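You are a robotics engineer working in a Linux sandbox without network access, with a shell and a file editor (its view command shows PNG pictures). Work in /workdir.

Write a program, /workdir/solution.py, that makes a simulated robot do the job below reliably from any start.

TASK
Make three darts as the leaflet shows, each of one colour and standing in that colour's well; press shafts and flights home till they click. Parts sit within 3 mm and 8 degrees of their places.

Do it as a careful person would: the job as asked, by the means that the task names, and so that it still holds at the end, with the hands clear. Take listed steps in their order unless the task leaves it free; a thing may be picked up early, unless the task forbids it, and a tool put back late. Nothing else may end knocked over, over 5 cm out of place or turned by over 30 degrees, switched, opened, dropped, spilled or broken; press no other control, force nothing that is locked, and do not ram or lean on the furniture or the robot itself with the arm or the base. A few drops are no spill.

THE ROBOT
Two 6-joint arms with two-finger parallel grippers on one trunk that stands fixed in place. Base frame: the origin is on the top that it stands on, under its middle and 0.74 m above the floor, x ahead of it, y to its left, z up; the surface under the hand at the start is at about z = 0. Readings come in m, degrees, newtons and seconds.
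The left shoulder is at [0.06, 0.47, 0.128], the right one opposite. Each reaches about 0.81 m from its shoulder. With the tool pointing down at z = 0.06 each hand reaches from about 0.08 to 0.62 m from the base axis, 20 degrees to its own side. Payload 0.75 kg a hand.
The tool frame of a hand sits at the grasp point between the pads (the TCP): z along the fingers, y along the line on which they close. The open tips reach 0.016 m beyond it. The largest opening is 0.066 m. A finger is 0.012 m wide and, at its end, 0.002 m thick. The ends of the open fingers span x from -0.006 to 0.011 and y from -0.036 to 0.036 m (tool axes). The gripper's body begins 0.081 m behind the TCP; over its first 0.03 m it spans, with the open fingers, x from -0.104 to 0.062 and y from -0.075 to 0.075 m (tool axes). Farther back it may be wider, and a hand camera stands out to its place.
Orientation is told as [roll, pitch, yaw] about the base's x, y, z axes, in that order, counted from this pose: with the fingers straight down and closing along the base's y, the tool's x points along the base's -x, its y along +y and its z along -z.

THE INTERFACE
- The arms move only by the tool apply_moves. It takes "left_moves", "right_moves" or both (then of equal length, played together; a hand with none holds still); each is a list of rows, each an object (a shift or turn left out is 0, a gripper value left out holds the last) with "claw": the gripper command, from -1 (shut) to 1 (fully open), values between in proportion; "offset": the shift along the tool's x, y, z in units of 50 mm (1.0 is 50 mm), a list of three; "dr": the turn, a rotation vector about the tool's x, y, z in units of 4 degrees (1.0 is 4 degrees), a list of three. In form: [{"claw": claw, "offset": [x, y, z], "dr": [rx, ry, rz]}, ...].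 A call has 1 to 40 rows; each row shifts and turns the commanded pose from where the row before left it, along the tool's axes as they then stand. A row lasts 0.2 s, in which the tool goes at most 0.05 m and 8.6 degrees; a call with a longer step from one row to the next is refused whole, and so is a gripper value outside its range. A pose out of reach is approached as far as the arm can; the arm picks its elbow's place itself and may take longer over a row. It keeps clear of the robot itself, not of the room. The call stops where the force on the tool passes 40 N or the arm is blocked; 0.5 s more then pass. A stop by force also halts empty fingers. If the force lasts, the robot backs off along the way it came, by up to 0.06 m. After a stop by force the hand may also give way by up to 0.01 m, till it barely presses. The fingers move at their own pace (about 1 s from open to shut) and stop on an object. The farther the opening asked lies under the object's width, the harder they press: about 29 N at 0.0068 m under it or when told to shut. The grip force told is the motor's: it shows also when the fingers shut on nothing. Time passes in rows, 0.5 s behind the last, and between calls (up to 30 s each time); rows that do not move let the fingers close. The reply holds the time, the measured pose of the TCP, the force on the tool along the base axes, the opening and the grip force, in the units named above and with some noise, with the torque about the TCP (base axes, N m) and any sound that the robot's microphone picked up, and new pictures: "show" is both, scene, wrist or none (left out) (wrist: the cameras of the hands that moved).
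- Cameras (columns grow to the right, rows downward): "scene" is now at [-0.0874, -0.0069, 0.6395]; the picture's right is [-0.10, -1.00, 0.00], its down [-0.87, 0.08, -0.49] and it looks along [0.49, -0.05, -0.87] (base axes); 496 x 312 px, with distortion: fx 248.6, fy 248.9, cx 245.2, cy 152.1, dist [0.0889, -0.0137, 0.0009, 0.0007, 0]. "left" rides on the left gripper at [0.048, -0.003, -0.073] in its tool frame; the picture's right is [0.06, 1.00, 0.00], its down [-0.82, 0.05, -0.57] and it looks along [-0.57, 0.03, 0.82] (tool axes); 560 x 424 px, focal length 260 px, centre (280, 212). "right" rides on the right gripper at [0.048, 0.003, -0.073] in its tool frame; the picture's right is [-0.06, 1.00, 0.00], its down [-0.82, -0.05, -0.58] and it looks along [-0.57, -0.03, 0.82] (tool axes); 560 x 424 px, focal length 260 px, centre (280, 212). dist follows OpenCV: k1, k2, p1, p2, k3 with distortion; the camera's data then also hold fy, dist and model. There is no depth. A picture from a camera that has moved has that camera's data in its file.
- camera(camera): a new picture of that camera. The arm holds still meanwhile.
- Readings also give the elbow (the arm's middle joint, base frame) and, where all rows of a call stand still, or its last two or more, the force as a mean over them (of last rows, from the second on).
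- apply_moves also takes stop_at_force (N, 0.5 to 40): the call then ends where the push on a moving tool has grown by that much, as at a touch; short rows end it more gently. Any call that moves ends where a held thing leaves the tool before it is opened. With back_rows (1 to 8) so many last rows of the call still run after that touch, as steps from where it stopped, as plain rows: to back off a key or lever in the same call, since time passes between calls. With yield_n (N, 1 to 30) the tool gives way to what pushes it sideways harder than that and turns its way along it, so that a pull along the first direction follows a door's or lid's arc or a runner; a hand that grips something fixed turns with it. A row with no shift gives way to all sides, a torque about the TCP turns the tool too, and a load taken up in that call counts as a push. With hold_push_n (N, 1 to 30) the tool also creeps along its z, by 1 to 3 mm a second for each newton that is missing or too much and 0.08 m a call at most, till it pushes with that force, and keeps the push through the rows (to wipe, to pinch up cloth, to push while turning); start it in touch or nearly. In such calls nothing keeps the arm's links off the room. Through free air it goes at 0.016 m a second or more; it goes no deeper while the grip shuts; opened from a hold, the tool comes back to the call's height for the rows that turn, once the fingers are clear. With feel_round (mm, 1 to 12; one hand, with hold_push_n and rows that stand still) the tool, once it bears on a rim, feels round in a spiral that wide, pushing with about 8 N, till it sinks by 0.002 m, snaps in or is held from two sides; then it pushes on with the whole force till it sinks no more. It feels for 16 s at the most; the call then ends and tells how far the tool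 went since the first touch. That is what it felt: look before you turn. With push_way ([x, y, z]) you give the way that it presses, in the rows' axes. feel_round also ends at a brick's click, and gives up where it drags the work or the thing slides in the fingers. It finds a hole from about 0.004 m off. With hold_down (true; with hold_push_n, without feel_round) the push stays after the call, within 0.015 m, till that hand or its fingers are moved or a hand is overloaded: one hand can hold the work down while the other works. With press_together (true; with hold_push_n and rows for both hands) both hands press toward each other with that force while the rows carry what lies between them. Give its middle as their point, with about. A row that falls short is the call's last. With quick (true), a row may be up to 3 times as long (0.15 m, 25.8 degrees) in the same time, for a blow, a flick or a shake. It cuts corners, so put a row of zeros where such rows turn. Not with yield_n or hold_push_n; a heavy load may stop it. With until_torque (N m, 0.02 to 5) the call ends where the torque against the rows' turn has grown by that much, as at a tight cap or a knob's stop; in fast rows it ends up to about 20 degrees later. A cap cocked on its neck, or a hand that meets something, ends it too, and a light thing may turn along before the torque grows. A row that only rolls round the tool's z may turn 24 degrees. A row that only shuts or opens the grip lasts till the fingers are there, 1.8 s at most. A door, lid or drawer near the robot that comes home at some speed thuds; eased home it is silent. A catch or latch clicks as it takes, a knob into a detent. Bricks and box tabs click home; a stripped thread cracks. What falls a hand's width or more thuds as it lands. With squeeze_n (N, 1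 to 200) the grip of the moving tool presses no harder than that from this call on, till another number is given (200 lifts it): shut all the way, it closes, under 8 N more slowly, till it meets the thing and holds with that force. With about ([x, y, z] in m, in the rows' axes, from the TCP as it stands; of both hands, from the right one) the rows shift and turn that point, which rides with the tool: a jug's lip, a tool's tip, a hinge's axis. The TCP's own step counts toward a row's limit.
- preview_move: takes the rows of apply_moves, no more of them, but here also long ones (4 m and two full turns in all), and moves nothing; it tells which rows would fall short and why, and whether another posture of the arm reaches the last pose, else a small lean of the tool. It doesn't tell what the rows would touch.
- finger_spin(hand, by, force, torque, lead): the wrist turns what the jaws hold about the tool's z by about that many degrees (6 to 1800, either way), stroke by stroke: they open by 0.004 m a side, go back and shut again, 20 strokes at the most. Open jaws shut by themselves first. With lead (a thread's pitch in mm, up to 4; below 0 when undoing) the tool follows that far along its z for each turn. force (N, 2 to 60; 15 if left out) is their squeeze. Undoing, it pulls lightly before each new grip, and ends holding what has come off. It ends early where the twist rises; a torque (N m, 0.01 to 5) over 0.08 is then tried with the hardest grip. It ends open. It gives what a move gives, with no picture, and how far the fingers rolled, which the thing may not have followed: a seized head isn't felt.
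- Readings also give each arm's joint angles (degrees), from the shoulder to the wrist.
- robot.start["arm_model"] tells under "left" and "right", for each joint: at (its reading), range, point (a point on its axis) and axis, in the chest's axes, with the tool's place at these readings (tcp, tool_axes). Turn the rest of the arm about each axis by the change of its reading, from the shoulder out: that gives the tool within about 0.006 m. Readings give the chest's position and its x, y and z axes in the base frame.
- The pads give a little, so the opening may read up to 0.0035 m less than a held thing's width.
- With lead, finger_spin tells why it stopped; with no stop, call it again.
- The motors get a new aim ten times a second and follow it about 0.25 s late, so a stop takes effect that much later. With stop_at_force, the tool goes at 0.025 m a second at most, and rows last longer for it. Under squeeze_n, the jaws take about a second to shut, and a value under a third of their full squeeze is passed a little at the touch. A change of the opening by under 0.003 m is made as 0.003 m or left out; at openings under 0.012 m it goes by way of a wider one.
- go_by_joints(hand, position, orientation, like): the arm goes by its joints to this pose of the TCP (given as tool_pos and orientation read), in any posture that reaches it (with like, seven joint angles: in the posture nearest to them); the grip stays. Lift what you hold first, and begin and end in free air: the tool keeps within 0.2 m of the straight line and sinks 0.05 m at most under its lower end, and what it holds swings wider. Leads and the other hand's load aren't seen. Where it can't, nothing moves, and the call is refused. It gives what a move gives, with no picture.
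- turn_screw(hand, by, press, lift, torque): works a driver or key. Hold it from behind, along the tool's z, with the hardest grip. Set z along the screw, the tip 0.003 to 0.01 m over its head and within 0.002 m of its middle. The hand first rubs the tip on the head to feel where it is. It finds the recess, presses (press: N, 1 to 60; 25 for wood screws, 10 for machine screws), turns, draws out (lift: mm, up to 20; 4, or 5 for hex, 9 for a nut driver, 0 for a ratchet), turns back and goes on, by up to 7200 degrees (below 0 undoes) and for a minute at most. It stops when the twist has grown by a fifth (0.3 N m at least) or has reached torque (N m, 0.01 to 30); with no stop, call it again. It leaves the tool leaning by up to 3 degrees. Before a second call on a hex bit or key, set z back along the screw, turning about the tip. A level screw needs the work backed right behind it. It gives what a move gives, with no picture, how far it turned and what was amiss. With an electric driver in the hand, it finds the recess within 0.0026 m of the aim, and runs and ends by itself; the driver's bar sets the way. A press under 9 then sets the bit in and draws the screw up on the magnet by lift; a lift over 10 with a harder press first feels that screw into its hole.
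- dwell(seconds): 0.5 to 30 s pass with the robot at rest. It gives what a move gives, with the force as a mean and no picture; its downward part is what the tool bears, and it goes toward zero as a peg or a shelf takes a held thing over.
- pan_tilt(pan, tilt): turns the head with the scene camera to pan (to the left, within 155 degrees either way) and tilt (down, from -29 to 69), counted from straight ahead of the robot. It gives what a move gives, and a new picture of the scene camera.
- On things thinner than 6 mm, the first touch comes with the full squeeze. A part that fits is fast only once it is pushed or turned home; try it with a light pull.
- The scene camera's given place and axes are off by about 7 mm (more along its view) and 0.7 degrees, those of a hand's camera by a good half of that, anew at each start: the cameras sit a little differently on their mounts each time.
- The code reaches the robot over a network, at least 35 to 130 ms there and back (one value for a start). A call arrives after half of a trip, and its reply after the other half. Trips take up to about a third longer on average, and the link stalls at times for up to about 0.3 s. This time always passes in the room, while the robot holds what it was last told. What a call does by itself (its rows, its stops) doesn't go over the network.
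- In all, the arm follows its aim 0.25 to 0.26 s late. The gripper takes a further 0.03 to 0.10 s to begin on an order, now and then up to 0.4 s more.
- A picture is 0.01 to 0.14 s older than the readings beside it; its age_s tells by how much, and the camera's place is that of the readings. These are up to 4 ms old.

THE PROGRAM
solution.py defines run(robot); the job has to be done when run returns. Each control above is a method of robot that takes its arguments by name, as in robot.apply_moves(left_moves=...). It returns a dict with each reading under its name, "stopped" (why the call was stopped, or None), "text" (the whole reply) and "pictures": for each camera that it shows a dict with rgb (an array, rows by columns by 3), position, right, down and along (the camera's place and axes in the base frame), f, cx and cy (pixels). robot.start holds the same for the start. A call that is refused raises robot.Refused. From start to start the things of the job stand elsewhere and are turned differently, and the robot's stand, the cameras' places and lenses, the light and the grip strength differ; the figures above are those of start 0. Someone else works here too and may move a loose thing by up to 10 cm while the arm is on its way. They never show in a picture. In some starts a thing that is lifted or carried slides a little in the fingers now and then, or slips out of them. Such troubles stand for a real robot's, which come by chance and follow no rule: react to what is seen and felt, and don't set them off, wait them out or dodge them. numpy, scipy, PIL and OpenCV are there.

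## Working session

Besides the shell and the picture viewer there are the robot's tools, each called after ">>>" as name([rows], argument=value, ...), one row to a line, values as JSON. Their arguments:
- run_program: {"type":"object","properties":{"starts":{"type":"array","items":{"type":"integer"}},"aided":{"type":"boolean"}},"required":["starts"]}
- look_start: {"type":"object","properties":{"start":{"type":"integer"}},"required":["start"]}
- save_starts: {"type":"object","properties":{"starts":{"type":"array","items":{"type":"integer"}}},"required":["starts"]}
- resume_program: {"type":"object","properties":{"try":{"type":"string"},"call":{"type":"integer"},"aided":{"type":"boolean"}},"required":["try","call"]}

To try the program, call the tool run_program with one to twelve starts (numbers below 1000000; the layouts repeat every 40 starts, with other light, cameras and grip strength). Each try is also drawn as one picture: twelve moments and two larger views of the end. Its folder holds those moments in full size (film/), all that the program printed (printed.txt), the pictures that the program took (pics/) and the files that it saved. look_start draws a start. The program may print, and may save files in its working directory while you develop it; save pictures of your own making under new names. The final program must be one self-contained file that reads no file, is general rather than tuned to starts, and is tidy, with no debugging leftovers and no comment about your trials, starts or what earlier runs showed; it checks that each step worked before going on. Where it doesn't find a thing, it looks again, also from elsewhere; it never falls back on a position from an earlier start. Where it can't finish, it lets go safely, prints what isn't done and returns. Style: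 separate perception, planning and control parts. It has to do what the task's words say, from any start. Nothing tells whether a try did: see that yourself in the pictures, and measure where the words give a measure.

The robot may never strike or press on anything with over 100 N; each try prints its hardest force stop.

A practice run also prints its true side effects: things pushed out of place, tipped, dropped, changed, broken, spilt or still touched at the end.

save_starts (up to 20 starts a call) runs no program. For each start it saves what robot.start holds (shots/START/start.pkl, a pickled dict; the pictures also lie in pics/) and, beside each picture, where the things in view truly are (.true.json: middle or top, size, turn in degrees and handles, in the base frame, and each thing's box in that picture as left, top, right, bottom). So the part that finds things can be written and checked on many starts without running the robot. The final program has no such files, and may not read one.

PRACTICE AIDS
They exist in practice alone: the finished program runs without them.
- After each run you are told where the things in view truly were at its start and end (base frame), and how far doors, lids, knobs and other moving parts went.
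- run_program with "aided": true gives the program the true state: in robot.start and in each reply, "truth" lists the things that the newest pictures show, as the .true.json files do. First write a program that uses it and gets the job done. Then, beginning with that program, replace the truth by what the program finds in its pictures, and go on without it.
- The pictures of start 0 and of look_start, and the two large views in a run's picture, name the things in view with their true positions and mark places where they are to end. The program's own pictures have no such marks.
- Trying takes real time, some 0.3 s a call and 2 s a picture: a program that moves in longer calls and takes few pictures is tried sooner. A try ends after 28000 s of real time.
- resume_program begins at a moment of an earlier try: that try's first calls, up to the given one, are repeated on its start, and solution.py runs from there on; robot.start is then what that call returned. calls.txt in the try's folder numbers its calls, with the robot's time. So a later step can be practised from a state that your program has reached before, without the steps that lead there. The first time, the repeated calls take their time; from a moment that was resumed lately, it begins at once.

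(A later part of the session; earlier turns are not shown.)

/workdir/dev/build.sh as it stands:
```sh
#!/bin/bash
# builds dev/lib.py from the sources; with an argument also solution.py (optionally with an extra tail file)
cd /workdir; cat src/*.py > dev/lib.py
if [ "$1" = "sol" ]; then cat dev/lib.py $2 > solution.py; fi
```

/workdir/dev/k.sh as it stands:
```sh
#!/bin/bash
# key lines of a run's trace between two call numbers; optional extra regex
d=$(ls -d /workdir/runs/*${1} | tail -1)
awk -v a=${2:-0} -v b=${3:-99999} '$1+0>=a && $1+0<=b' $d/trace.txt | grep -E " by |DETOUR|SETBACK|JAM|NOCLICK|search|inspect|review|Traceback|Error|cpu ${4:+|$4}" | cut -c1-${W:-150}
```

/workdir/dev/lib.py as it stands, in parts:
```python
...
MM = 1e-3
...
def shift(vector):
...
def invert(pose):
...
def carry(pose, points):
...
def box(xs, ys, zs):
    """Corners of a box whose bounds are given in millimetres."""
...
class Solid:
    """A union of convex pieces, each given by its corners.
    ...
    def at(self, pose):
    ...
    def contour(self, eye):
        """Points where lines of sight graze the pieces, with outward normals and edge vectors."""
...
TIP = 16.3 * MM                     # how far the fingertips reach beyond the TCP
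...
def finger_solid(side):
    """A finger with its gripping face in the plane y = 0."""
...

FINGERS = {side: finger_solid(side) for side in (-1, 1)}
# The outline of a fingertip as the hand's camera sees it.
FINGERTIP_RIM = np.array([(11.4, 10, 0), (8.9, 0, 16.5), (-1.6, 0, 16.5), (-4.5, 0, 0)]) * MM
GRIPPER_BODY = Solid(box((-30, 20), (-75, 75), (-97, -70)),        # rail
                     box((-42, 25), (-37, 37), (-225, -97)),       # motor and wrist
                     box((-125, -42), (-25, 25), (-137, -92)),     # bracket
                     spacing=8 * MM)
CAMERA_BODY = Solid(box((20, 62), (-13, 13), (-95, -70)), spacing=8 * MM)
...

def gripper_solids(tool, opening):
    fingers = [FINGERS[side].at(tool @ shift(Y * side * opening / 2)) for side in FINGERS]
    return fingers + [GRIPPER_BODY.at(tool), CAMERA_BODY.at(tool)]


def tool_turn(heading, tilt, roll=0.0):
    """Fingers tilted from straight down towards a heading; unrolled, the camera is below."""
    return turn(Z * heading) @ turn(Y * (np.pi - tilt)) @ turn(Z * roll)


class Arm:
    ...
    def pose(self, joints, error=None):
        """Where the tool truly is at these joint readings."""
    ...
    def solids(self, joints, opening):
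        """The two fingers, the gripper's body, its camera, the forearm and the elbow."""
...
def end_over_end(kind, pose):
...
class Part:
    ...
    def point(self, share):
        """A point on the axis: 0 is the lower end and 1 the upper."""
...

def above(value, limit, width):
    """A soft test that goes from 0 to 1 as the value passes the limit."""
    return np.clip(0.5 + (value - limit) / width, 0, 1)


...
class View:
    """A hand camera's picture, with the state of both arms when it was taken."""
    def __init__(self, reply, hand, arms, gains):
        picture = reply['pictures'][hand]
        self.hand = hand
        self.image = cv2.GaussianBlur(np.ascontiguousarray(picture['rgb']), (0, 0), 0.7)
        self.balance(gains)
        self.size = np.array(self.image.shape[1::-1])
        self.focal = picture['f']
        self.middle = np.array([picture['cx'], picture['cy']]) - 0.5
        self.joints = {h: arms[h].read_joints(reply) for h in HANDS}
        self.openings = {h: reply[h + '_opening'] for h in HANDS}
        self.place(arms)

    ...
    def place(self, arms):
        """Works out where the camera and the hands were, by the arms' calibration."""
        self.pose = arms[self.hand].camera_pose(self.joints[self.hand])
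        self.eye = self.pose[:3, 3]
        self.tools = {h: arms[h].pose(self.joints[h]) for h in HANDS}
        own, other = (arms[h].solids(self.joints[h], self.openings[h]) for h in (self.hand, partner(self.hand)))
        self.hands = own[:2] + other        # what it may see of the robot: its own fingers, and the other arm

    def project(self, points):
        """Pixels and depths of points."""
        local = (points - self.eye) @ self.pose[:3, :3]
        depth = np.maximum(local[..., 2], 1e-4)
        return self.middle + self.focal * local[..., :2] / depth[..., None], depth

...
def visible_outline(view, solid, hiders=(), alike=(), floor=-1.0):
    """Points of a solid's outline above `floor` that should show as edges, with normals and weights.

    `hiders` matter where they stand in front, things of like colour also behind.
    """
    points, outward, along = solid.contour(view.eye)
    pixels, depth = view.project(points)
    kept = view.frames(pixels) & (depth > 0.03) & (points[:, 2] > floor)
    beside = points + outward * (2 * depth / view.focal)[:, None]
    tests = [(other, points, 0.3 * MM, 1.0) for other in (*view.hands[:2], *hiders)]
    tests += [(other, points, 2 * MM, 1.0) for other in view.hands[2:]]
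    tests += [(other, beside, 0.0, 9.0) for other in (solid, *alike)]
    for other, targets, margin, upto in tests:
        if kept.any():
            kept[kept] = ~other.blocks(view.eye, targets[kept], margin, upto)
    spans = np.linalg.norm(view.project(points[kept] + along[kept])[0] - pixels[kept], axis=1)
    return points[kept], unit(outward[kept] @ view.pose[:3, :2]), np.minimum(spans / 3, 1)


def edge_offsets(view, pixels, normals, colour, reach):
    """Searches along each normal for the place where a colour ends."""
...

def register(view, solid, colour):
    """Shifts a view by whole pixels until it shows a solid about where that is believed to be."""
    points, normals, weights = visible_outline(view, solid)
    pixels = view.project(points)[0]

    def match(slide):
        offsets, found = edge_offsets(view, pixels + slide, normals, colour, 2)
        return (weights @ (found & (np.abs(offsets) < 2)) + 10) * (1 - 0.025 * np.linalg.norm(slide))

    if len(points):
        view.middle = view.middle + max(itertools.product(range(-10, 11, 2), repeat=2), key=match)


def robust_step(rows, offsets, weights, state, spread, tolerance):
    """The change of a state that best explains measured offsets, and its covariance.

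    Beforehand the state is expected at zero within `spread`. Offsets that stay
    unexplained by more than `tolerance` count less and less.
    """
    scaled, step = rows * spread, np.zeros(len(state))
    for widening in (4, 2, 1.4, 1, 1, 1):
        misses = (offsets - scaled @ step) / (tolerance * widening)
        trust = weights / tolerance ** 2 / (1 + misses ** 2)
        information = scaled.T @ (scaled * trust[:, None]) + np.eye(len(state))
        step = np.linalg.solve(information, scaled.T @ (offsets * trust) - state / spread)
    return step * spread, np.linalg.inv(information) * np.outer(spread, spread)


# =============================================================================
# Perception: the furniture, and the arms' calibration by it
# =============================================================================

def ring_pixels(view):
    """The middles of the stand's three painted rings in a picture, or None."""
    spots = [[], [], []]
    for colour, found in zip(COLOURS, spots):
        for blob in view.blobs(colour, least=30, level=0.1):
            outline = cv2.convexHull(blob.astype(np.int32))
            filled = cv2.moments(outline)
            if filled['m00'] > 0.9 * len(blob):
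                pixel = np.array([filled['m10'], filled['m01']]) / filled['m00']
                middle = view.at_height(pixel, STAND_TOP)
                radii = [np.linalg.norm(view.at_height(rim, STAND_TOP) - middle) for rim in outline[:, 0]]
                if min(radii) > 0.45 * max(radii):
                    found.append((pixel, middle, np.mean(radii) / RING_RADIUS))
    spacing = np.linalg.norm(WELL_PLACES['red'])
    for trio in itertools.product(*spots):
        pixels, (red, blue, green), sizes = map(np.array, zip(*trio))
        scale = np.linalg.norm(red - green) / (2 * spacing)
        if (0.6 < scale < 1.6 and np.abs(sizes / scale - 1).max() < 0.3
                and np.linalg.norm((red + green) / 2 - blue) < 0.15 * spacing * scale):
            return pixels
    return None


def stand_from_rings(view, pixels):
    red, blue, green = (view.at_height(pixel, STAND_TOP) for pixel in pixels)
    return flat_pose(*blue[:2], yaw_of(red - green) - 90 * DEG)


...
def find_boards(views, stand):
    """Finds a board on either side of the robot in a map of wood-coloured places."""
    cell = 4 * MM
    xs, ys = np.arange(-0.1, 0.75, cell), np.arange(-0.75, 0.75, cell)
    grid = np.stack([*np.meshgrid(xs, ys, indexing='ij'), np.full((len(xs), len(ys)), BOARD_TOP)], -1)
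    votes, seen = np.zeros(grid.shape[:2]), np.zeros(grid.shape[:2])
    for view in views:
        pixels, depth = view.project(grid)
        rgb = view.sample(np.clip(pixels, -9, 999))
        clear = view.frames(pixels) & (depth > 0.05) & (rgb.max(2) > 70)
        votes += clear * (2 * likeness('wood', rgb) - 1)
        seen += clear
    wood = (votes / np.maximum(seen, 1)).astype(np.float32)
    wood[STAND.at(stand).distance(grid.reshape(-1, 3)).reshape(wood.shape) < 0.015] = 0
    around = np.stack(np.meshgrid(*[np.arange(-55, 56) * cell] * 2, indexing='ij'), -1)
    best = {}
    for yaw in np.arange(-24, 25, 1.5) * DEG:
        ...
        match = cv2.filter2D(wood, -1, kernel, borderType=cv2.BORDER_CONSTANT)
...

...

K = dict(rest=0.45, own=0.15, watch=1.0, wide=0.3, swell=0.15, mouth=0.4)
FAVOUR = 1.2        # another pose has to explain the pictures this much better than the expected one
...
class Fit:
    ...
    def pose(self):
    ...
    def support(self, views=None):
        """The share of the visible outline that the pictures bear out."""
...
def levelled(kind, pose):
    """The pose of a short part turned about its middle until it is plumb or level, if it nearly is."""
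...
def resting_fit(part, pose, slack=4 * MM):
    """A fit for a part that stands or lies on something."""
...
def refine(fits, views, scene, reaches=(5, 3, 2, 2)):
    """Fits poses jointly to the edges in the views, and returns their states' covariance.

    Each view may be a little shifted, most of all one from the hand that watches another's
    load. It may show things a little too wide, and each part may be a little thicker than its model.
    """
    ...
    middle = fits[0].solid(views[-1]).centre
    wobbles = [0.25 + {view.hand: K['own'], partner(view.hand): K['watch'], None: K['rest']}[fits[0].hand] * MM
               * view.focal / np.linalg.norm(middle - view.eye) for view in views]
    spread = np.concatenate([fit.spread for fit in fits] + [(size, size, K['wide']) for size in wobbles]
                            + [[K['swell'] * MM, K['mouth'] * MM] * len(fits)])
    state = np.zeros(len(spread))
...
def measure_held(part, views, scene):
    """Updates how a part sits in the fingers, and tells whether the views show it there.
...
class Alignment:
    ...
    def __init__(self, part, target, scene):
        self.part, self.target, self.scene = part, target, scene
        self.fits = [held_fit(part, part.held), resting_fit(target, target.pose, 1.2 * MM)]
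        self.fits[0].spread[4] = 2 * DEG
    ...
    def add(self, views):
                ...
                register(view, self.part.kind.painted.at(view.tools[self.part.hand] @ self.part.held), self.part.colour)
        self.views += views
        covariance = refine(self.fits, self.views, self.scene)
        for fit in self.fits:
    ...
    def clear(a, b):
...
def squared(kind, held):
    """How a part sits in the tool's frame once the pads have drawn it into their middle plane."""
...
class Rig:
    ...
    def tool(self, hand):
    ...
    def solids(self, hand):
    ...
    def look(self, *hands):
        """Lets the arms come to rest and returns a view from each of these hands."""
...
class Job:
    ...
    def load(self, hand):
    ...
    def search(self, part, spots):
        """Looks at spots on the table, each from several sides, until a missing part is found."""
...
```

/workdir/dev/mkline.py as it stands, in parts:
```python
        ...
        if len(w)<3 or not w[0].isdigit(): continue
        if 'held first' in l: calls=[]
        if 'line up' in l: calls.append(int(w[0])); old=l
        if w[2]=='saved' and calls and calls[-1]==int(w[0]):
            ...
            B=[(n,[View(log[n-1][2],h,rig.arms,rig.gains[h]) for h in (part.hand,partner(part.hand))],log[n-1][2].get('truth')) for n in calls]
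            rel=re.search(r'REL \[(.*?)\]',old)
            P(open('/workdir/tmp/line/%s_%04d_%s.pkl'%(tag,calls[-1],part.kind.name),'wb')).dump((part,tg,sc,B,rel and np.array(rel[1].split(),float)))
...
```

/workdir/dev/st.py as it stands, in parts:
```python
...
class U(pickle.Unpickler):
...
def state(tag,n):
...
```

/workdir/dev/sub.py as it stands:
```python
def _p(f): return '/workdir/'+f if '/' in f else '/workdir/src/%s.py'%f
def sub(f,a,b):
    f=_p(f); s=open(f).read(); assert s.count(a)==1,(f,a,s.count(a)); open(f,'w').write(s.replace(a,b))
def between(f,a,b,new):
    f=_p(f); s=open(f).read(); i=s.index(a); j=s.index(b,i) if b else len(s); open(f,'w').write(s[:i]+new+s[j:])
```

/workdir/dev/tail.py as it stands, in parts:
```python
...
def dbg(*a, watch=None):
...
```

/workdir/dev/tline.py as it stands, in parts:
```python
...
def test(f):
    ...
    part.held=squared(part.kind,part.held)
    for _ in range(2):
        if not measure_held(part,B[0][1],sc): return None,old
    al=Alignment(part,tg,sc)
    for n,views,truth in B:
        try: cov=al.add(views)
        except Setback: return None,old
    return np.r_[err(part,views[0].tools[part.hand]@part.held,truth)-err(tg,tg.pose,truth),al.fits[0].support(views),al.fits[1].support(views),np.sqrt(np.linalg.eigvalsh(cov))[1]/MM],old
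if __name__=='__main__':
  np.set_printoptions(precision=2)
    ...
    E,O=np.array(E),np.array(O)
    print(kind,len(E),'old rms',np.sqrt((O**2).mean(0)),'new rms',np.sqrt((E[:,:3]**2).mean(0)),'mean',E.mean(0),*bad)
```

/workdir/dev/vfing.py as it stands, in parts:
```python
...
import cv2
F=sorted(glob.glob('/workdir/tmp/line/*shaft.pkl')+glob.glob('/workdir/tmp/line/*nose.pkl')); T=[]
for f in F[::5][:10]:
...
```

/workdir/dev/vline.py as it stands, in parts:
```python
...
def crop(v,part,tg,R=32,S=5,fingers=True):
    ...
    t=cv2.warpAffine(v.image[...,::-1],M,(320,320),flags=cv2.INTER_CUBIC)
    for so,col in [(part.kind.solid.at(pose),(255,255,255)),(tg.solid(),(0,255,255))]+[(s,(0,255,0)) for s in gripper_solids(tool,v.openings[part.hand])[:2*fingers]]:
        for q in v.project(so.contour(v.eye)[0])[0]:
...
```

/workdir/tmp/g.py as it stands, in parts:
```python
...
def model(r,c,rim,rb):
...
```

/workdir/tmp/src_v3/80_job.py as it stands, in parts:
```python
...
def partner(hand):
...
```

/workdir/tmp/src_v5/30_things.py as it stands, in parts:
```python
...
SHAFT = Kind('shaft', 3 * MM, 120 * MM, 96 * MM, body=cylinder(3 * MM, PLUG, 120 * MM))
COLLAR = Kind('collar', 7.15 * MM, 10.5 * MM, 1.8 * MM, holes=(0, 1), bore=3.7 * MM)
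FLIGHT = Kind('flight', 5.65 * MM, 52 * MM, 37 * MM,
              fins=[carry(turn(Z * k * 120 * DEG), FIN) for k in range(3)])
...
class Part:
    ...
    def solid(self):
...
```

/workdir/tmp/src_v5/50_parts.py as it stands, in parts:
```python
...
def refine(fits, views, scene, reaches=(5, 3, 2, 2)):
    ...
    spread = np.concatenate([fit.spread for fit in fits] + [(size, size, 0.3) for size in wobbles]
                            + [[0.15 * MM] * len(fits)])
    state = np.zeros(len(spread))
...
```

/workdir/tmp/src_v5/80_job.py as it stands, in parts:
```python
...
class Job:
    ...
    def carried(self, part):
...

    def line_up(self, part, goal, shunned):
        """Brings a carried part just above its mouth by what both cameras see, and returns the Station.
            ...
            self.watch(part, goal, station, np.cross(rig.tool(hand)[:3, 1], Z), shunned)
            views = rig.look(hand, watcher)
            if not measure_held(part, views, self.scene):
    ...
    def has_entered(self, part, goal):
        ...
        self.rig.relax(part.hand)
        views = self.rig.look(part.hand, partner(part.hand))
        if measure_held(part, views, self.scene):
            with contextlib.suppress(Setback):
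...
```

View /workdir/tmp/a.png

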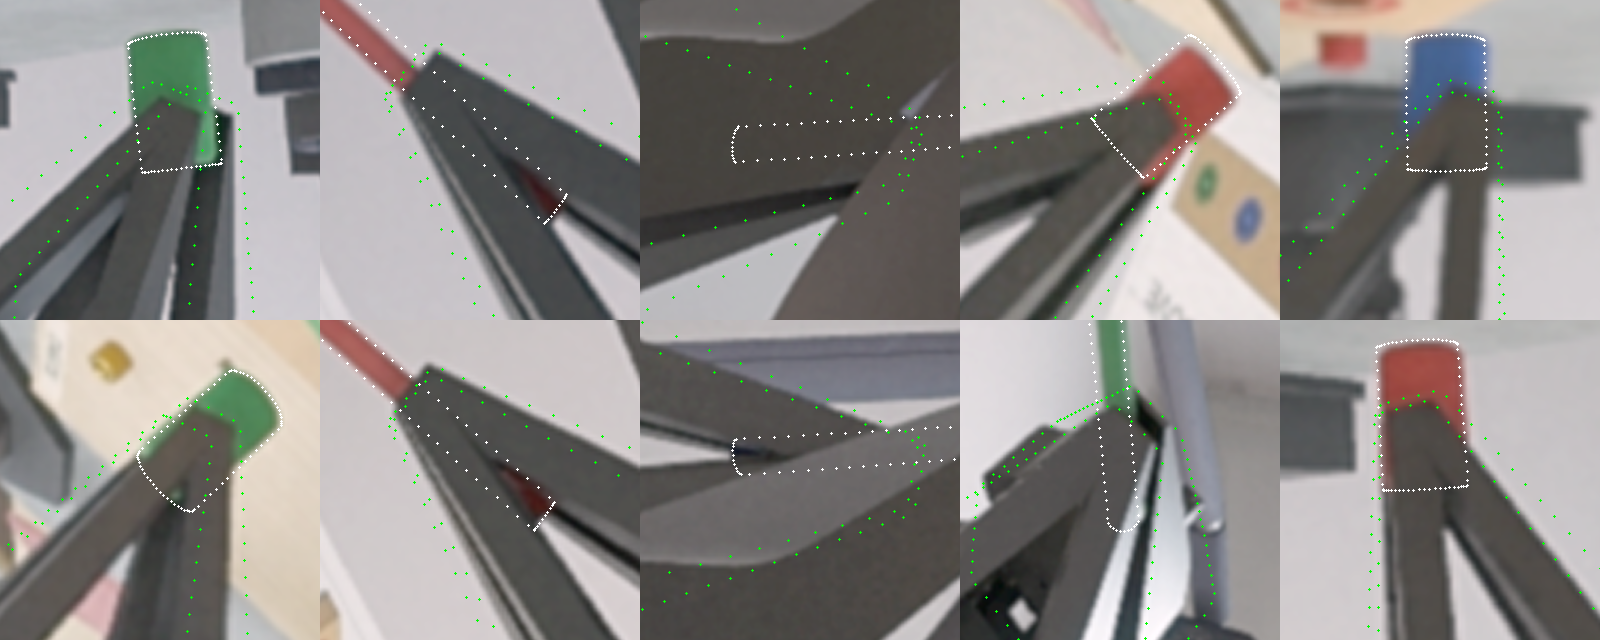

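```bash
cd /workdir && sed -i "s/COLLAR = Kind('collar', 7.15 \* MM/COLLAR = Kind('collar', 7.25 * MM/" src/30_things.py && dev/build.sh && cat > dev/fitfing.py <<'E'
from tline import *
np.set_printoptions(precision=2)
F=sorted(glob.glob('/workdir/tmp/line/*shaft.pkl')+glob.glob('/workdir/tmp/line/*nose.pkl')+glob.glob('/workdir/tmp/line/*collar.pkl')+glob.glob('/workdir/tmp/line/*flight.pkl'))
D=[]
for f in F:
    part,tg,sc,B,old=U(open(f,'rb')).load()
    for n,(own,v),_ in B[:2]:
        v.hands=v.hands[:2]+v.hands[4:]; D.append([v,part.hand,part,np.zeros(2)])
def tips(p,v,h,part):
    a0,a1,t0,zt,b0,b1,t1,t2,gap=p
    w=max(v.openings[h]/2,0) if part.kind is FLIGHT else part.kind.radius
    return [Solid(np.array([(a0,0,zt),(a1,0,zt),(a0,t0,zt),(a1,t0,zt),(b0,0,-20),(b1,0,-20),(b0,t1,-20),(b1,t2,-20)])*MM*(1,s,1),spacing=1.5*MM).at(v.tools[h]@shift(Y*s*(w+gap*MM))) for s in (1,-1)]
p=np.array([-1.8,8.6,2,16.4,-17,15,20,20,0.])
def outline(v,h,part,S):
    out=[]
    for i,s in enumerate(S):
        pts,nrm,w=visible_outline(v,s,hiders=[S[1-i],part.kind.solid.at(v.tools[h]@part.held)],alike=[S[1-i]])
        k=carry(invert(v.tools[h]),pts)[:,2]>-14*MM if len(pts) else np.zeros(0,bool); out.append((i,pts[k],nrm[k],w[k]))
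    return out
for it,reach in enumerate((8,5,3,2,2)):
    H=np.diag(1/np.array([3,3,1,0.3,5,5,5,5,0.3])**2)*30; g=np.zeros(9); res=[]; keep=[]
    for d in D:
        v,h,part,sh=d; S=tips(p,v,h,part); O=outline(v,h,part,S)
        pts,nrm,w=(np.concatenate([o[k] for o in O]) for k in (1,2,3))
        if w.sum()<8: continue
        px=v.project(pts)[0]; off,found=edge_offsets(v,px+sh,nrm,'dark',reach)
        if (w*found).sum()<8: continue
        J=[]
        for k in range(9):
            S2=tips(p+np.eye(9)[k]*0.2,v,h,part)
            # support function of the projected solid along each normal
            J.append(np.concatenate([((v.project(S2[i].points)[0]@n_.T).max(0)-(v.project(S[i].points)[0]@n_.T).max(0))/0.2 for i,_,n_,_ in O if len(n_)]))
        J=np.array(J).T; wt=w*found/(1+(off/(reach/3))**2)/(reach/4)**2
        sd=3*MM*v.focal/np.linalg.norm(pts[0]-v.eye)
        A=nrm.T@(nrm*wt[:,None])+np.eye(2)/sd**2; Bm=nrm.T@(J*wt[:,None]); b=nrm.T@(off*wt)-sh/sd**2
        H+=J.T@(J*wt[:,None])-Bm.T@np.linalg.solve(A,Bm); g+=J.T@(off*wt)-Bm.T@np.linalg.solve(A,b); keep.append((d,A,Bm,b,sd/3))
        res.append(((w*found*(np.abs(off)<1)).sum()/w.sum(),np.median(np.abs(off[found]))))
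    st=np.linalg.solve(H,g); p+=st
    for d,A,Bm,b,_ in keep: d[3]+=np.linalg.solve(A,b-Bm@st)
    print(it,len(keep),p,np.mean(res,axis=0),'shift rms mm',np.sqrt(np.mean([(d[3]/s)**2 for d,*_,s in keep])))
print(np.quantile(np.array(res)[:,0],[.05,.2,.5,.8]),len(D))
E
time dev/py dev/fitfing.py
```

```text
0 195 [ -1.84   8.31   1.66  16.41 -17.    14.85  18.18  19.15  -0.07] [0.27 1.94] shift rms mm 1.1393122270362257
1 191 [ -1.93   8.07   1.28  16.42 -17.    14.72  17.23  18.9   -0.16] [0.53 0.96] shift rms mm 1.3543692962872709
2 188 [ -1.98   7.74   0.88  16.44 -17.    14.72  16.96  19.08  -0.25] [0.68 0.64] shift rms mm 1.4697551235899264
3 187 [ -1.98   7.38   0.58  16.46 -17.    14.81  17.06  19.48  -0.35] [0.73 0.44] shift rms mm 1.5226887403670342
4 188 [ -1.95   7.08   0.38  16.48 -17.    14.97  17.23  19.82  -0.42] [0.75 0.38] shift rms mm 1.5476681234629919
[0.41 0.61 0.78 0.91] 216
real	0m17.600s
user	0m17.084s
sys	0m0.393s
```

```bash
cd /workdir && cat > tmp/e.py <<'E'
from sub import *
between('dev/fitfing.py',"        J=[]\n","        J=np.array(J).T","""        C=np.vstack([s.points[-8:] for s in S]); I,Jn=np.triu_indices(8,1); I=np.r_[I,I+8]; Jn=np.r_[Jn,Jn+8]
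        e=C[Jn]-C[I]; t=np.clip(((pts[:,None]-C[I])*e).sum(2)/(e*e).sum(1),0,1); k=np.linalg.norm(C[I]+t[...,None]*e-pts[:,None],axis=2).argmin(1); t=t[np.arange(len(k)),k][:,None]
        J=[]
        for q in range(9):
            C2=np.vstack([s.points[-8:] for s in tips(p+np.eye(9)[q]*0.2,v,h,part)])
            J.append(((v.project(C2[I[k]]*(1-t)+C2[Jn[k]]*t)[0]-px)*nrm).sum(1)/0.2)
""")
sub('dev/fitfing.py','(8,5,3,2,2)','(8,6,4,3,3,2,2,2)')
E
dev/py tmp/e.py; time dev/py dev/fitfing.py
```

```text
0 195 [ -1.92   8.21   1.47  16.42 -15.59  14.64  17.83  18.46  -0.11] [0.27 1.94] shift rms mm 1.1616372793485985
1 191 [ -1.98   8.12   0.98  16.43 -15.59  14.77  17.43  17.97  -0.19] [0.67 0.63] shift rms mm 1.3366612797378195
2 190 [ -2.07   8.04   0.69  16.44 -15.71  14.83  17.48  17.83  -0.26] [0.74 0.39] shift rms mm 1.4064899436192158
3 189 [ -2.14   7.95   0.64  16.45 -15.81  14.83  17.56  17.76  -0.31] [0.75 0.29] shift rms mm 1.4474686555520022
4 189 [ -2.17   7.93   0.66  16.46 -15.83  14.85  17.62  17.73  -0.34] [0.76 0.25] shift rms mm 1.4666643592398456
5 188 [ -2.17   7.86   0.78  16.47 -15.87  14.86  17.72  17.75  -0.38] [0.76 0.21] shift rms mm 1.491990557457645
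6 188 [ -2.15   7.84   0.87  16.48 -15.86  14.88  17.8   17.76  -0.41] [0.76 0.19] shift rms mm 1.4984893024098263
7 188 [ -2.14   7.84   0.93  16.48 -15.85  14.9   17.86  17.79  -0.43] [0.76 0.18] shift rms mm 1.5015400620727186
[0.4  0.64 0.79 0.92] 216
real	0m23.691s
user	0m23.658s
sys	0m0.224s
```

```bash
cd /workdir && cat > tmp/e.py <<'E'
from sub import *
sub('20_arm','''FINGERS = {side: finger_solid(side) for side in (-1, 1)}
''','''def finger_look(side):
    """The same finger as pictures show it, without the room that is kept around it."""
    sections = [box((-2.15, 7.85), (0, 0.9), (16.5,)), box((-24.5, 19.3), (0, 28.3), (-43,)),
                box((-20, 15), (0, 29), (-70,))]
    return Solid(np.vstack(sections) * [1, side, 1], spacing=1.5 * MM)


FINGERS = {side: finger_solid(side) for side in (-1, 1)}
FINGER_LOOKS = {side: finger_look(side) for side in (-1, 1)}
''')
between('20_arm','def gripper_solids','def tool_turn','''def placed_fingers(fingers, tool, opening):
    return [fingers[side].at(tool @ shift(Y * side * opening / 2)) for side in fingers]


def gripper_solids(tool, opening):
    return placed_fingers(FINGERS, tool, opening) + [GRIPPER_BODY.at(tool), CAMERA_BODY.at(tool)]


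''')
between('40_pictures',"        own, other = (arms[h]","    def project(",'''        other = partner(self.hand)
        # What it may see of the robot: its own two fingers, the other two, and the rest of the other arm.
        self.hands = (placed_fingers(FINGERS, self.tools[self.hand], self.openings[self.hand])
                      + placed_fingers(FINGER_LOOKS, self.tools[other], self.openings[other])
                      + arms[other].solids(self.joints[other], self.openings[other])[2:])

''')
sub('40_pictures','''        self.joints = {h: arms''','''        self.wobble = 0.45 * MM     # how far what it shows may be shifted
        self.joints = {h: arms''')
sub('40_pictures','''for other in (*view.hands[:2], *hiders)]
    tests += [(other, points, 2 * MM, 1.0) for other in view.hands[2:]]''','''for other in (*view.hands[:4], *hiders) if other is not solid]
    tests += [(other, points, 2 * MM, 1.0) for other in view.hands[4:]]''')
between('40_pictures','def register(','def robust_step','')
between('40_pictures',"    return step * spread, np.linalg.inv",None,'''    return step * spread, np.linalg.inv(information) * np.outer(spread, spread)


def register(view, load, colour):
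    """Shifts a view until it shows the other hand's fingertips, and their load, where that arm has them."""
    fingers, tip = view.hands[2:4], carry(view.tools[partner(view.hand)], Z * TIP)
    points, normals, weights = map(np.concatenate, zip(*(visible_outline(view, finger, [load], fingers)
                                                         for finger in fingers)))
    near = np.linalg.norm(points - tip, axis=1) < 35 * MM
    outlines = [(points[near], normals[near], weights[near], 'dark'), (*visible_outline(view, load), colour)]
    scale = view.focal / np.linalg.norm(tip - view.eye)

    def edges(outline, slide):
        points, normals, weights, colour = outline
        offsets, found = edge_offsets(view, view.project(points)[0] + slide, normals, colour, 2)
        return normals, offsets, weights * found

    def match(slide):
        matched = sum(weights @ (np.abs(offsets) < 1.5) for _, offsets, weights in
                      (edges(outline, slide) for outline in outlines if len(outline[0])))
        return (matched + 10) * (1 - 0.02 * np.linalg.norm(slide) / (scale * MM))

    slide = max(np.array(list(itertools.product(np.arange(-6, 6.1), repeat=2))) * scale * MM, key=match)
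    view.wobble = 1.5 * MM
    if weights[near].sum() > 6:
        normals, offsets, found = edges(outlines[0], slide)
        step, covariance = robust_step(normals, offsets, found, np.zeros(2), np.full(2, 1.5 * MM * scale), 0.5)
        dbg('    register', (slide + step) / scale / MM, found @ (np.abs(offsets - normals @ step) < 1) / weights[near].sum())
        if found @ (np.abs(offsets - normals @ step) < 1) > 0.45 * weights[near].sum():
            slide, view.wobble = slide + step, np.sqrt(np.trace(covariance)) / scale + K['watch'] * MM
    view.middle = view.middle + slide


''')
between('50_parts',"    wobbles = [","    spread = np.conc","""    wobbles = [0.25 + (K['own'] * MM if fits[0].hand == view.hand else view.wobble)
               * view.focal / np.linalg.norm(middle - view.eye) for view in views]
""")
sub('50_parts',"""    Each view may be a little shifted, most of all one from the hand that watches another's
    load. It may show things a little too wide, and each part may be a little thicker than its model.""","""    Each view may be a little shifted, least of all one of the camera's own load. It may show things
    a little too wide, and each part's body and bore may be a little thicker than its model's.""")
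between('50_parts',"        for view in views:\n            if view.hand != self.part.hand:","        self.views += views","")
sub('50_parts',"watch=1.0","watch=0.3")
sub('80_job','''    def line_up(self''','''    def look_at_load(self, part):
        """Views of a carried part from its own hand and from the watching one."""
        views = self.rig.look(part.hand, partner(part.hand))
        register(views[1], part.kind.painted.at(self.carried(part)), part.colour)
        return views

    def line_up(self''')
s=open('/workdir/src/80_job.py').read()
s=s.replace('views = rig.look(hand, watcher)','views = self.look_at_load(part)').replace('views = self.rig.look(part.hand, partner(part.hand))\n        if measure','views = self.look_at_load(part)\n        if measure')
open('/workdir/src/80_job.py','w').write(s)
# the stored line-ups start from the pose seen at the pick
sub('dev/mkline.py',"        if 'held first' in l: calls=[]\n","""        if ' by ' in l or 'DETOUR' in l: reach=[]; picked=None
        if ' reach ' in l: reach.append(int(w[0]))
        if ' grip ' in l: picked=reach; fresh=True
        if 'held first' in l: calls=[]
""")
sub('dev/mkline.py',"            rel=re.search","""            V=[View(log[n-1][2],part.hand,rig.arms,rig.gains[part.hand]) for n in picked]
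            sc0=state(tag,picked[0])[0].scene; tool=V[-1].tools[part.hand]
            c=[p for p in sc0.parts if p.kind is part.kind and p.colour==part.colour and p.pose is not None and np.linalg.norm(p.point(0.5)-carry(tool@part.held,Z*p.kind.length/2))<0.02]
            if c:
                fit=resting_fit(c[0],c[0].pose); refine([fit],V[:1],sc0); refine([fit],V,sc0)
                h=invert(tool)@levelled(part.kind,fit.pose())
                if h[:3,2]@part.held[:3,2]<0: h=end_over_end(part.kind,h)
                if fit.support()>0.5 and fresh and part.kind is not FLIGHT: part.held=squared(part.kind,h)
            fresh=False
            rel=re.search""")
sub('dev/tline.py','''    for _ in range(2):
        if not measure_held(part,B[0][1],sc): return None,old
''','''    reg=lambda v: register(v,part.kind.painted.at(v.tools[part.hand]@part.held),part.colour)
    reg(B[0][1][1])
    if not measure_held(part,B[0][1],sc): return None,old
''')
sub('dev/tline.py','''        try: cov=al.add''','''        if n!=B[0][0]: reg(views[1])
        try: cov=al.add''')
sub('dev/tline.py',"    return np.r_[err","    test.last=part,tg,B,al\n    return np.r_[err")
between('dev/vline.py',"    part,tg,sc,B,old=U(","    print(k","    test(glob.glob('/workdir/tmp/line/*start%s*'%k)[0]); part,tg,B,al=test.last\n")
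sub('dev/vline.py',"gripper_solids(tool,v.openings[part.hand])[:2*fingers]","placed_fingers(FINGER_LOOKS,tool,v.openings[part.hand])")
E
dev/py tmp/e.py && dev/build.sh && (dev/py dev/mkline.py 032_start11 032_start12 032_start14 032_start15 & dev/py dev/mkline.py 032_start16 032_start17 032_start18 032_start19; wait) && (dev/py dev/tline.py collar,nose & dev/py dev/tline.py shaft,flight; wait)
```

```text
collar 30 old rms [1.37 1.2  2.97] new rms [0.46 0.57 1.1 ] mean [-0.02  0.12  0.81  0.85  0.95  0.18] 11_0368(-0.1,0.8,2.9) 19_0348(0.5,0.2,2.6)
nose 25 old rms [0.66 0.5  0.44] new rms [0.54 0.51 0.52] mean [-0.3   0.02 -0.35  0.77  0.93  0.21]
shaft 21 old rms [0.75 0.64 1.25] new rms [0.65 0.78 1.51] mean [-0.1   0.34  1.39  0.96  0.7   0.2 ] 12_0255(1.1,0.6,3.0) 17_0236! 19_0193! 19_0251!
flight 29 old rms [3.04 4.36 1.11] new rms [2.73 3.88 0.89] mean [-1.18 -3.32  0.79  0.6   0.93  0.25]
```

```bash
cd /workdir && cat > dev/dline.py <<'E'
from tline import *
lib.dbg=lambda *a,**k: print(*['%.2f'%x if isinstance(x,float) else x for x in a])
for k in sys.argv[1:]: print(k); print(test(glob.glob('/workdir/tmp/line/*start%s*'%k)[0]))
E
dev/py dev/dline.py 17_0236 19_0193 19_0251 | cut -c1-170
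```

```text
17_0236
    register [-6.4 -4.3] 1.00
    held first 0.86 0.23
    held best 0.86 0.23 1
    support green shaft 0.86 [76, 42] [ 0.3  0.  -0.6] [ 0.  -0.2 -0. ]
    support green nose 0.24 [5, 30] [ 0.1 -0.  -2.2] [ 1.4 -1.7  0. ]
(None, array([-0.5,  0.4,  0.7]))
19_0193
    register [ 3. -6.] 0.00
    held first 0.85 0.24
    held best 0.85 0.24 1
    support green shaft 0.84 [74, 41] [-0.6  0.1  0.8] [ 0.   0.4 -0. ]
    support green nose 0.26 [8, 38] [-0.7 -0.   0.1] [-0.6 -0.9  0. ]
(None, array([-1. , -1. ,  1.7]))
19_0251
    held first 0.92 0.78
    held best 0.79 0.47 10
    support red shaft 0.79 [30, 43] [0.1 0.2 0.1] [0.  0.1 0. ]
    support red nose 0.41 [10, 22] [-0.5 -0.8  1.1] [-0.6 -1.2 -0. ]
    support red shaft 0.79 [30, 42, 21, 71] [ 2.7  0.  -4.2] [-0.  -0.5  0. ]
    support red nose 0.27 [9, 19, 5, 16] [ 0.1 -1.1 -0.3] [-0.8 -2.1 -0. ]
(None, array([ 0.4, -0.1,  2.1]))
```

```bash
cd /workdir && cat > dev/vline2.py <<'E'
from tline import *
import cv2
T=[]
for k in sys.argv[1:]:
    part,tg,sc,B,old=U(open(glob.glob('/workdir/tmp/line/*start%s*'%k)[0],'rb')).load(); v=B[0][1][1]; tool=v.tools[part.hand]
    t=np.ascontiguousarray((255*(v.image[...,::-1]/255)**0.7).astype(np.uint8))
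    for so,col in [(part.kind.solid.at(tool@part.held),(255,255,255)),(tg.solid(),(0,255,255))]+[(s,(0,255,0)) for s in v.hands[2:4]]:
        for q in v.project(so.contour(v.eye)[0])[0]:
            x,y=q.round().astype(int)
            if 0<=x<560 and 0<=y<424: t[y,x]=col
    T.append(t)
cv2.imwrite('/workdir/tmp/a.png',np.hstack(T))
E
dev/py dev/vline2.py 17_0236 19_0193 19_0251
```

```text
(no output)
```

View /workdir/tmp/a.png

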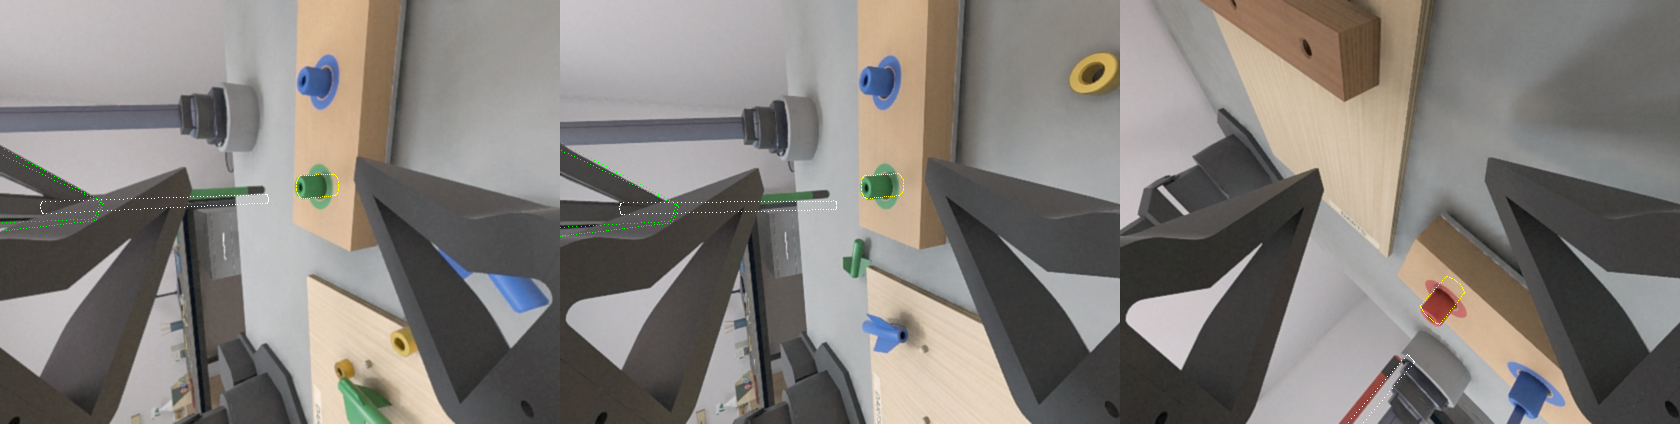

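```bash
cd /workdir && cat > tmp/e.py <<'E'
from sub import *
between('40_pictures','def register(',None,'''def register(view, outline, colour):
    """Shifts a view so that it shows a coloured outline where that is believed to be, if it shows enough of it.

    Returns how far the view may still be off there.
    """
    points, normals, weights = outline
    if weights.sum() < 12:
        return np.inf
    pixels, depth = view.project(points)
    scale = view.focal / depth.mean()

    def match(slide):
        offsets, found = edge_offsets(view, pixels + slide * scale, normals, colour, 2)
        return (weights @ (found & (np.abs(offsets) < 1.5)) + 10) * (1 - np.linalg.norm(slide) / (40 * MM))

    slide = max(box(range(-6, 7), range(-6, 7), (0,))[:, :2], key=match) * scale
    offsets, found = edge_offsets(view, pixels + slide, normals, colour, 2)
    step, covariance = robust_step(normals, offsets, weights * found, np.zeros(2), np.full(2, 2 * MM * scale), 0.5)
    matched = weights @ (found & (np.abs(offsets - normals @ step) < 1))
    dbg('    register', colour, (slide + step) / scale / MM, matched, matched / weights.sum())
    if matched < max(0.45 * weights.sum(), 10):
        return np.inf
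    view.middle = view.middle + slide + step
    return np.sqrt(np.trace(covariance)) / scale


def register_by_fingers(view, load, subject):
    """Brings a view into line with the other hand's fingertips, for measuring at a point near them."""
    fingers, tip = view.hands[2:4], carry(view.tools[partner(view.hand)], Z * TIP)
    outline = [np.concatenate(items) for items in
               zip(*(visible_outline(view, finger, [load], fingers) for finger in fingers))]
    near = np.linalg.norm(outline[0] - tip, axis=1) < 35 * MM
    left = register(view, [items[near] for items in outline], 'dark')
    view.wobble = min(left + K['watch'] * MM + 0.012 * np.linalg.norm(subject - tip), BETWEEN_ARMS)


''')
sub('40_pictures','''def above(value''','''BETWEEN_ARMS = 1.5 * MM     # how far the two calibrated arms may disagree


def above(value''')
sub('50_parts',"        self.views += views","""        for view in views:
            if view.wobble == BETWEEN_ARMS:
                load = self.part.kind.painted.at(view.tools[self.part.hand] @ self.part.held)
                register(view, visible_outline(view, load), self.part.colour)
        self.views += views""")
sub('50_parts',"resting_fit(target, target.pose, 1.2 * MM)","resting_fit(target, target.pose, K['slack'] * MM)")
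sub('50_parts',"refine(self.fits, self.views, self.scene)","refine(self.fits, self.views, self.scene, K['reach'])")
sub('50_parts',"watch=0.3","watch=0.2, slack=1.5, reach=(6, 3, 2, 2)")
sub('80_job',"        register(views[1], part.kind.painted.at(self.carried(part)), part.colour)","        register_by_fingers(views[1], part.kind.painted.at(self.carried(part)), self.carried(part)[:3, 3])")
sub('dev/tline.py',"register(v,part.kind.painted.at(v.tools[part.hand]@part.held),part.colour)","register_by_fingers(v,part.kind.painted.at(v.tools[part.hand]@part.held),(v.tools[part.hand]@part.held)[:3,3])")
sub('dev/tline.py',"    test.last=part,tg,B,al\n","""    test.last=part,tg,B,al
    v=views[1]; test.shifts.append(v.wobble<BETWEEN_ARMS)
""")
sub('dev/tline.py',"if __name__","test.shifts=[]\nif __name__")
sub('dev/tline.py',"E.mean(0),*bad)","E.mean(0),'reg %.2f'%np.mean(test.shifts),*bad); test.shifts.clear()")
E
dev/py tmp/e.py && dev/build.sh && (dev/py dev/tline.py collar,nose & dev/py dev/tline.py shaft,flight; wait); (SET="K.update(swell=0.08,wide=0.2)" dev/py dev/tline.py collar,nose & SET="K.update(swell=0.08,wide=0.2)" dev/py dev/tline.py shaft,flight; wait)
```

```text
collar 30 old rms [1.37 1.2  2.97] new rms [0.46 0.59 1.12] mean [-0.01  0.1   0.83  0.85  0.95  0.18] reg 0.83 11_0368(-0.2,0.7,2.8) 19_0348(0.5,0.2,2.9)
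nose 25 old rms [0.66 0.5  0.44] new rms [0.53 0.5  0.52] mean [-0.29  0.02 -0.34  0.76  0.93  0.21] reg 0.80
shaft 24 old rms [0.74 0.64 1.3 ] new rms [0.77 0.78 1.43] mean [-0.28  0.21  1.35  0.96  0.76  0.19] reg 0.08 14_0281(0.1,-1.2,2.8) 18_0185(-1.5,1.0,1.8)
flight 29 old rms [3.04 4.36 1.11] new rms [2.76 3.86 1.  ] mean [-1.26 -3.38  0.88  0.59  0.93  0.16] reg 0.76
collar 30 old rms [1.37 1.2  2.97] new rms [0.47 0.58 1.14] mean [0.02 0.1  0.84 0.85 0.95 0.18] reg 0.83 11_0368(-0.2,0.7,2.8) 19_0348(0.4,0.3,3.0)
nose 25 old rms [0.66 0.5  0.44] new rms [0.55 0.5  0.6 ] mean [-0.32  0.02 -0.41  0.76  0.94  0.21] reg 0.80
shaft 24 old rms [0.74 0.64 1.3 ] new rms [0.74 0.74 1.4 ] mean [-0.26  0.24  1.34  0.96  0.77  0.19] reg 0.08
flight 29 old rms [3.04 4.36 1.11] new rms [2.76 3.71 1.06] mean [-1.29 -3.27  0.96  0.61  0.94  0.16] reg 0.76
```

```bash
cd /workdir && cat > tmp/e.py <<'E'
from sub import *
sub('50_parts',"K = dict(rest=0.45, own=0.15, watch=0.2, slack=1.5, reach=(6, 3, 2, 2), wide=0.3, swell=0.15, mouth=0.4)\n","")
sub('50_parts',"K['own'] * MM","0.15 * MM"); sub('50_parts',"K['wide']","0.25"); sub('50_parts',"K['swell'] * MM, K['mouth'] * MM","0.12 * MM, 0.4 * MM")
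sub('50_parts',"K['slack']","1.5"); sub('50_parts',"K['reach']","(6, 3, 2, 2)"); sub('40_pictures',"K['watch']","0.2")
E
dev/py tmp/e.py; dev/build.sh; dev/py - <<'E'
import glob,re,numpy as np
for d in sorted(glob.glob('/workdir/runs/03[12]_start*')):
    out=[];cur=None
    for l in open(d+'/trace.txt'):
        if 'support brass collar' in l: cur=[]
        elif 'support' in l and 'shaft' not in l: cur=None
        m=re.search(r'   in \[(.*?)\]',l)
        if m and cur is not None: cur.append(np.array(m[1].split(),float))
        if cur and (' by ' in l or 'JAM' in l or 'SETBACK' in l):
            c=np.array(cur); out.append('%.1f@%.0f%s'%(np.hypot(*c[:,:2].T).max(),-c[-1,2],'J' if 'JAM' in l else '')); cur=None
    print(d[-11:],*out)
E
W=200 dev/k.sh 032_start14 380 1300 'placed|support green' | head -70
```

```text
031_start10 0.7@105 0.8@69 1.8@69
031_start11 2.1@105 1.6@105
031_start12 1.0@103 2.0@-2J 2.9@71 2.9@70
031_start13 1.8@104 1.9@70 1.7@70
/031_start3 2.3@-2J 3.1@-2J 2.0@105 1.1@105 2.2@1J 1.0@69
/031_start9 1.9@103 1.1@70 1.1@84
032_start11 0.7@104 1.0@-8J 2.3@69 1.0@70
032_start12 1.6@103 4.7@71 1.7@71
032_start14 1.5@104 2.1@69 1.0@70
032_start15 1.1@103 1.6@70 1.5@69
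032_start16 2.5@104 4.0@70 2.1@68
032_start17 1.3@104 1.3@84 3.6@-4J 2.0@-5J 2.1@70
032_start18 1.3@105 2.8@68 2.8@-3J 1.9@-4J 2.3@72
032_start19 2.3@-2J 0.7@104 1.1@70 1.3@105
 394 554.3 brass collar by right cost 4.3 tilt 90.00
 426 599.2 green flight by right cost 2.1 tilt 34.00
 441 625.4     support green flight 0.75 [19, 55] [-0.   0.4 -0.2] [-0.5 -0.3 -0.8]
 441 625.4     support green shaft 0.96 [77] [-0.3 -0.8  0.2] [0.1 0.3 0. ]
 447 636.2     support green flight 0.73 [19, 56, 19, 65] [-0.   0.5 -0.2] [-1.1  0.  -0.1]
 447 636.2     support green shaft 0.94 [77, 77] [-0.1 -0.7  0.3] [0.  0.3 0. ]
 450 641.0     support green flight 0.44 [19, 58, 19, 64, 19, 62] [ 0.   0.6 -0.2] [-1.6  0.6  1.4]
 450 641.0     support green shaft 0.00 [77, 77, 85] [ 0.2 -0.4  0.3] [0.1 0.3 0. ]
 450 641.0 SETBACK green flight the green shaft is not seen where it should be
 458 649.0     support green flight 0.77 [18, 55] [0.  0.1 0. ] [-0.3  0.1 -0.4]
 458 649.0     support green shaft 0.96 [79] [ 0.4  0.2 -0. ] [ 0.2  0.1 -0. ]
 464 659.7     support green flight 0.77 [18, 55, 17, 60] [ 0.   0.1 -0.2] [-0.3  0.3 -0.2]
 464 659.7     support green shaft 0.94 [79, 76] [ 0.7  0.4 -0. ] [-0.  -0.2 -0. ]
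 467 664.8     support green flight 0.38 [18, 55, 17, 60, 17, 57] [ 0.2  0.2 -0.1] [-0.3  0.4 -0.5]
 467 664.8     support green shaft 0.01 [79, 76, 84] [0.6 0.2 0.1] [-0.2 -0.3 -0. ]
 467 664.8 SETBACK green flight the green shaft is not seen where it should be
 482 689.0   search green flight [159.2 -21.3  25. ] 1 False None
 485 693.2   search green flight [159.2 -21.3  25. ] 2 [168.1  -5.4  16.9] None
 543 756.5 SETBACK green flight the green flight is not found
 548 771.2   search green flight [168.1  -5.4  25. ] 1 False None
 551 776.8   search green flight [168.1  -5.4  25. ] 2 False None
 554 783.3   search green flight [168.1  -5.4  25. ] 3 False None
 615 864.4   search green flight [80.  0. 25.] 1 False None
 618 867.8   search green flight [80.  0. 25.] 2 False None
 621 875.0   search green flight [80.  0. 25.] 3 False None
 624 878.8   search green flight [260.   0.  57.] 1 False None
 627 883.2   search green flight [260.   0.  57.] 2 False None
 630 887.7   search green flight [260.   0.  57.] 3 False None
 633 892.0   search green flight [  80. -200.   25.] 1 [160.4  -3.4  10.9] None
 633 892.0 green flight by left cost 4.1 tilt 44.00
 637 896.2 SETBACK green flight the green flight is not where it was
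 642 900.7   search green flight [160.4  -3.4  25. ] 1 False None
 645 904.8   search green flight [160.4  -3.4  25. ] 2 False None
 648 912.4   search green flight [160.4  -3.4  25. ] 3 False None
 706 980.4 SETBACK green flight the green flight is not found
 711 994.5   search green flight [160.4  -3.4  25. ] 1 False None
 714 1000.0   search green flight [160.4  -3.4  25. ] 2 False None
 717 1005.9   search green flight [160.4  -3.4  25. ] 3 False None
 775 1071.9 SETBACK green flight the green flight is not found
 780 1086.1   search green flight [160.4  -3.4  25. ] 1 False None
 783 1091.6   search green flight [160.4  -3.4  25. ] 2 False None
 786 1097.5   search green flight [160.4  -3.4  25. ] 3 False None
 844 1163.9 SETBACK green flight the green flight is not found
 849 1177.7   search green flight [160.4  -3.4  25. ] 1 False None
 852 1183.2   search green flight [160.4  -3.4  25. ] 2 False None
 855 1188.9   search green flight [160.4  -3.4  25. ] 3 False None
 913 1255.2 SETBACK green flight the green flight is not found
 918 1268.8   search green flight [160.4  -3.4  25. ] 1 False None
 921 1274.4   search green flight [160.4  -3.4  25. ] 2 False None
 924 1280.2   search green flight [160.4  -3.4  25. ] 3 False None
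 982 1346.8 SETBACK green flight the green flight is not found
 987 1361.1   search green flight [160.4  -3.4  25. ] 1 False None
 990 1366.7   search green flight [160.4  -3.4  25. ] 2 False None
 993 1372.5   search green flight [160.4  -3.4  25. ] 3 False None
1051 1438.6 SETBACK green flight the green flight is not found
1056 1452.9   search green flight [160.4  -3.4  25. ] 1 False None
1059 1458.4   search green flight [160.4  -3.4  25. ] 2 False None
1062 1464.3   search green flight [160.4  -3.4  25. ] 3 False None
1120 1530.8 SETBACK green flight the green flight is not found
1125 1545.5   search green flight [160.4  -3.4  25. ] 1 False None
1128 1551.0   search green flight [160.4  -3.4  25. ] 2 False None
1131 1556.9   search green flight [160.4  -3.4  25. ] 3 False None
1189 1623.2 SETBACK green flight the green flight is not found
1194 1638.0   search green flight [160.4  -3.4  25. ] 1 False None
1197 1643.6   search green flight [160.4  -3.4  25. ] 2 False None
1200 1649.5   search green flight [160.4  -3.4  25. ] 3 False None
1258 1716.1 blue flight by right cost 4.3 tilt 54.00
1294 1773.5 red flight by right cost 4.0 tilt 44.00
```

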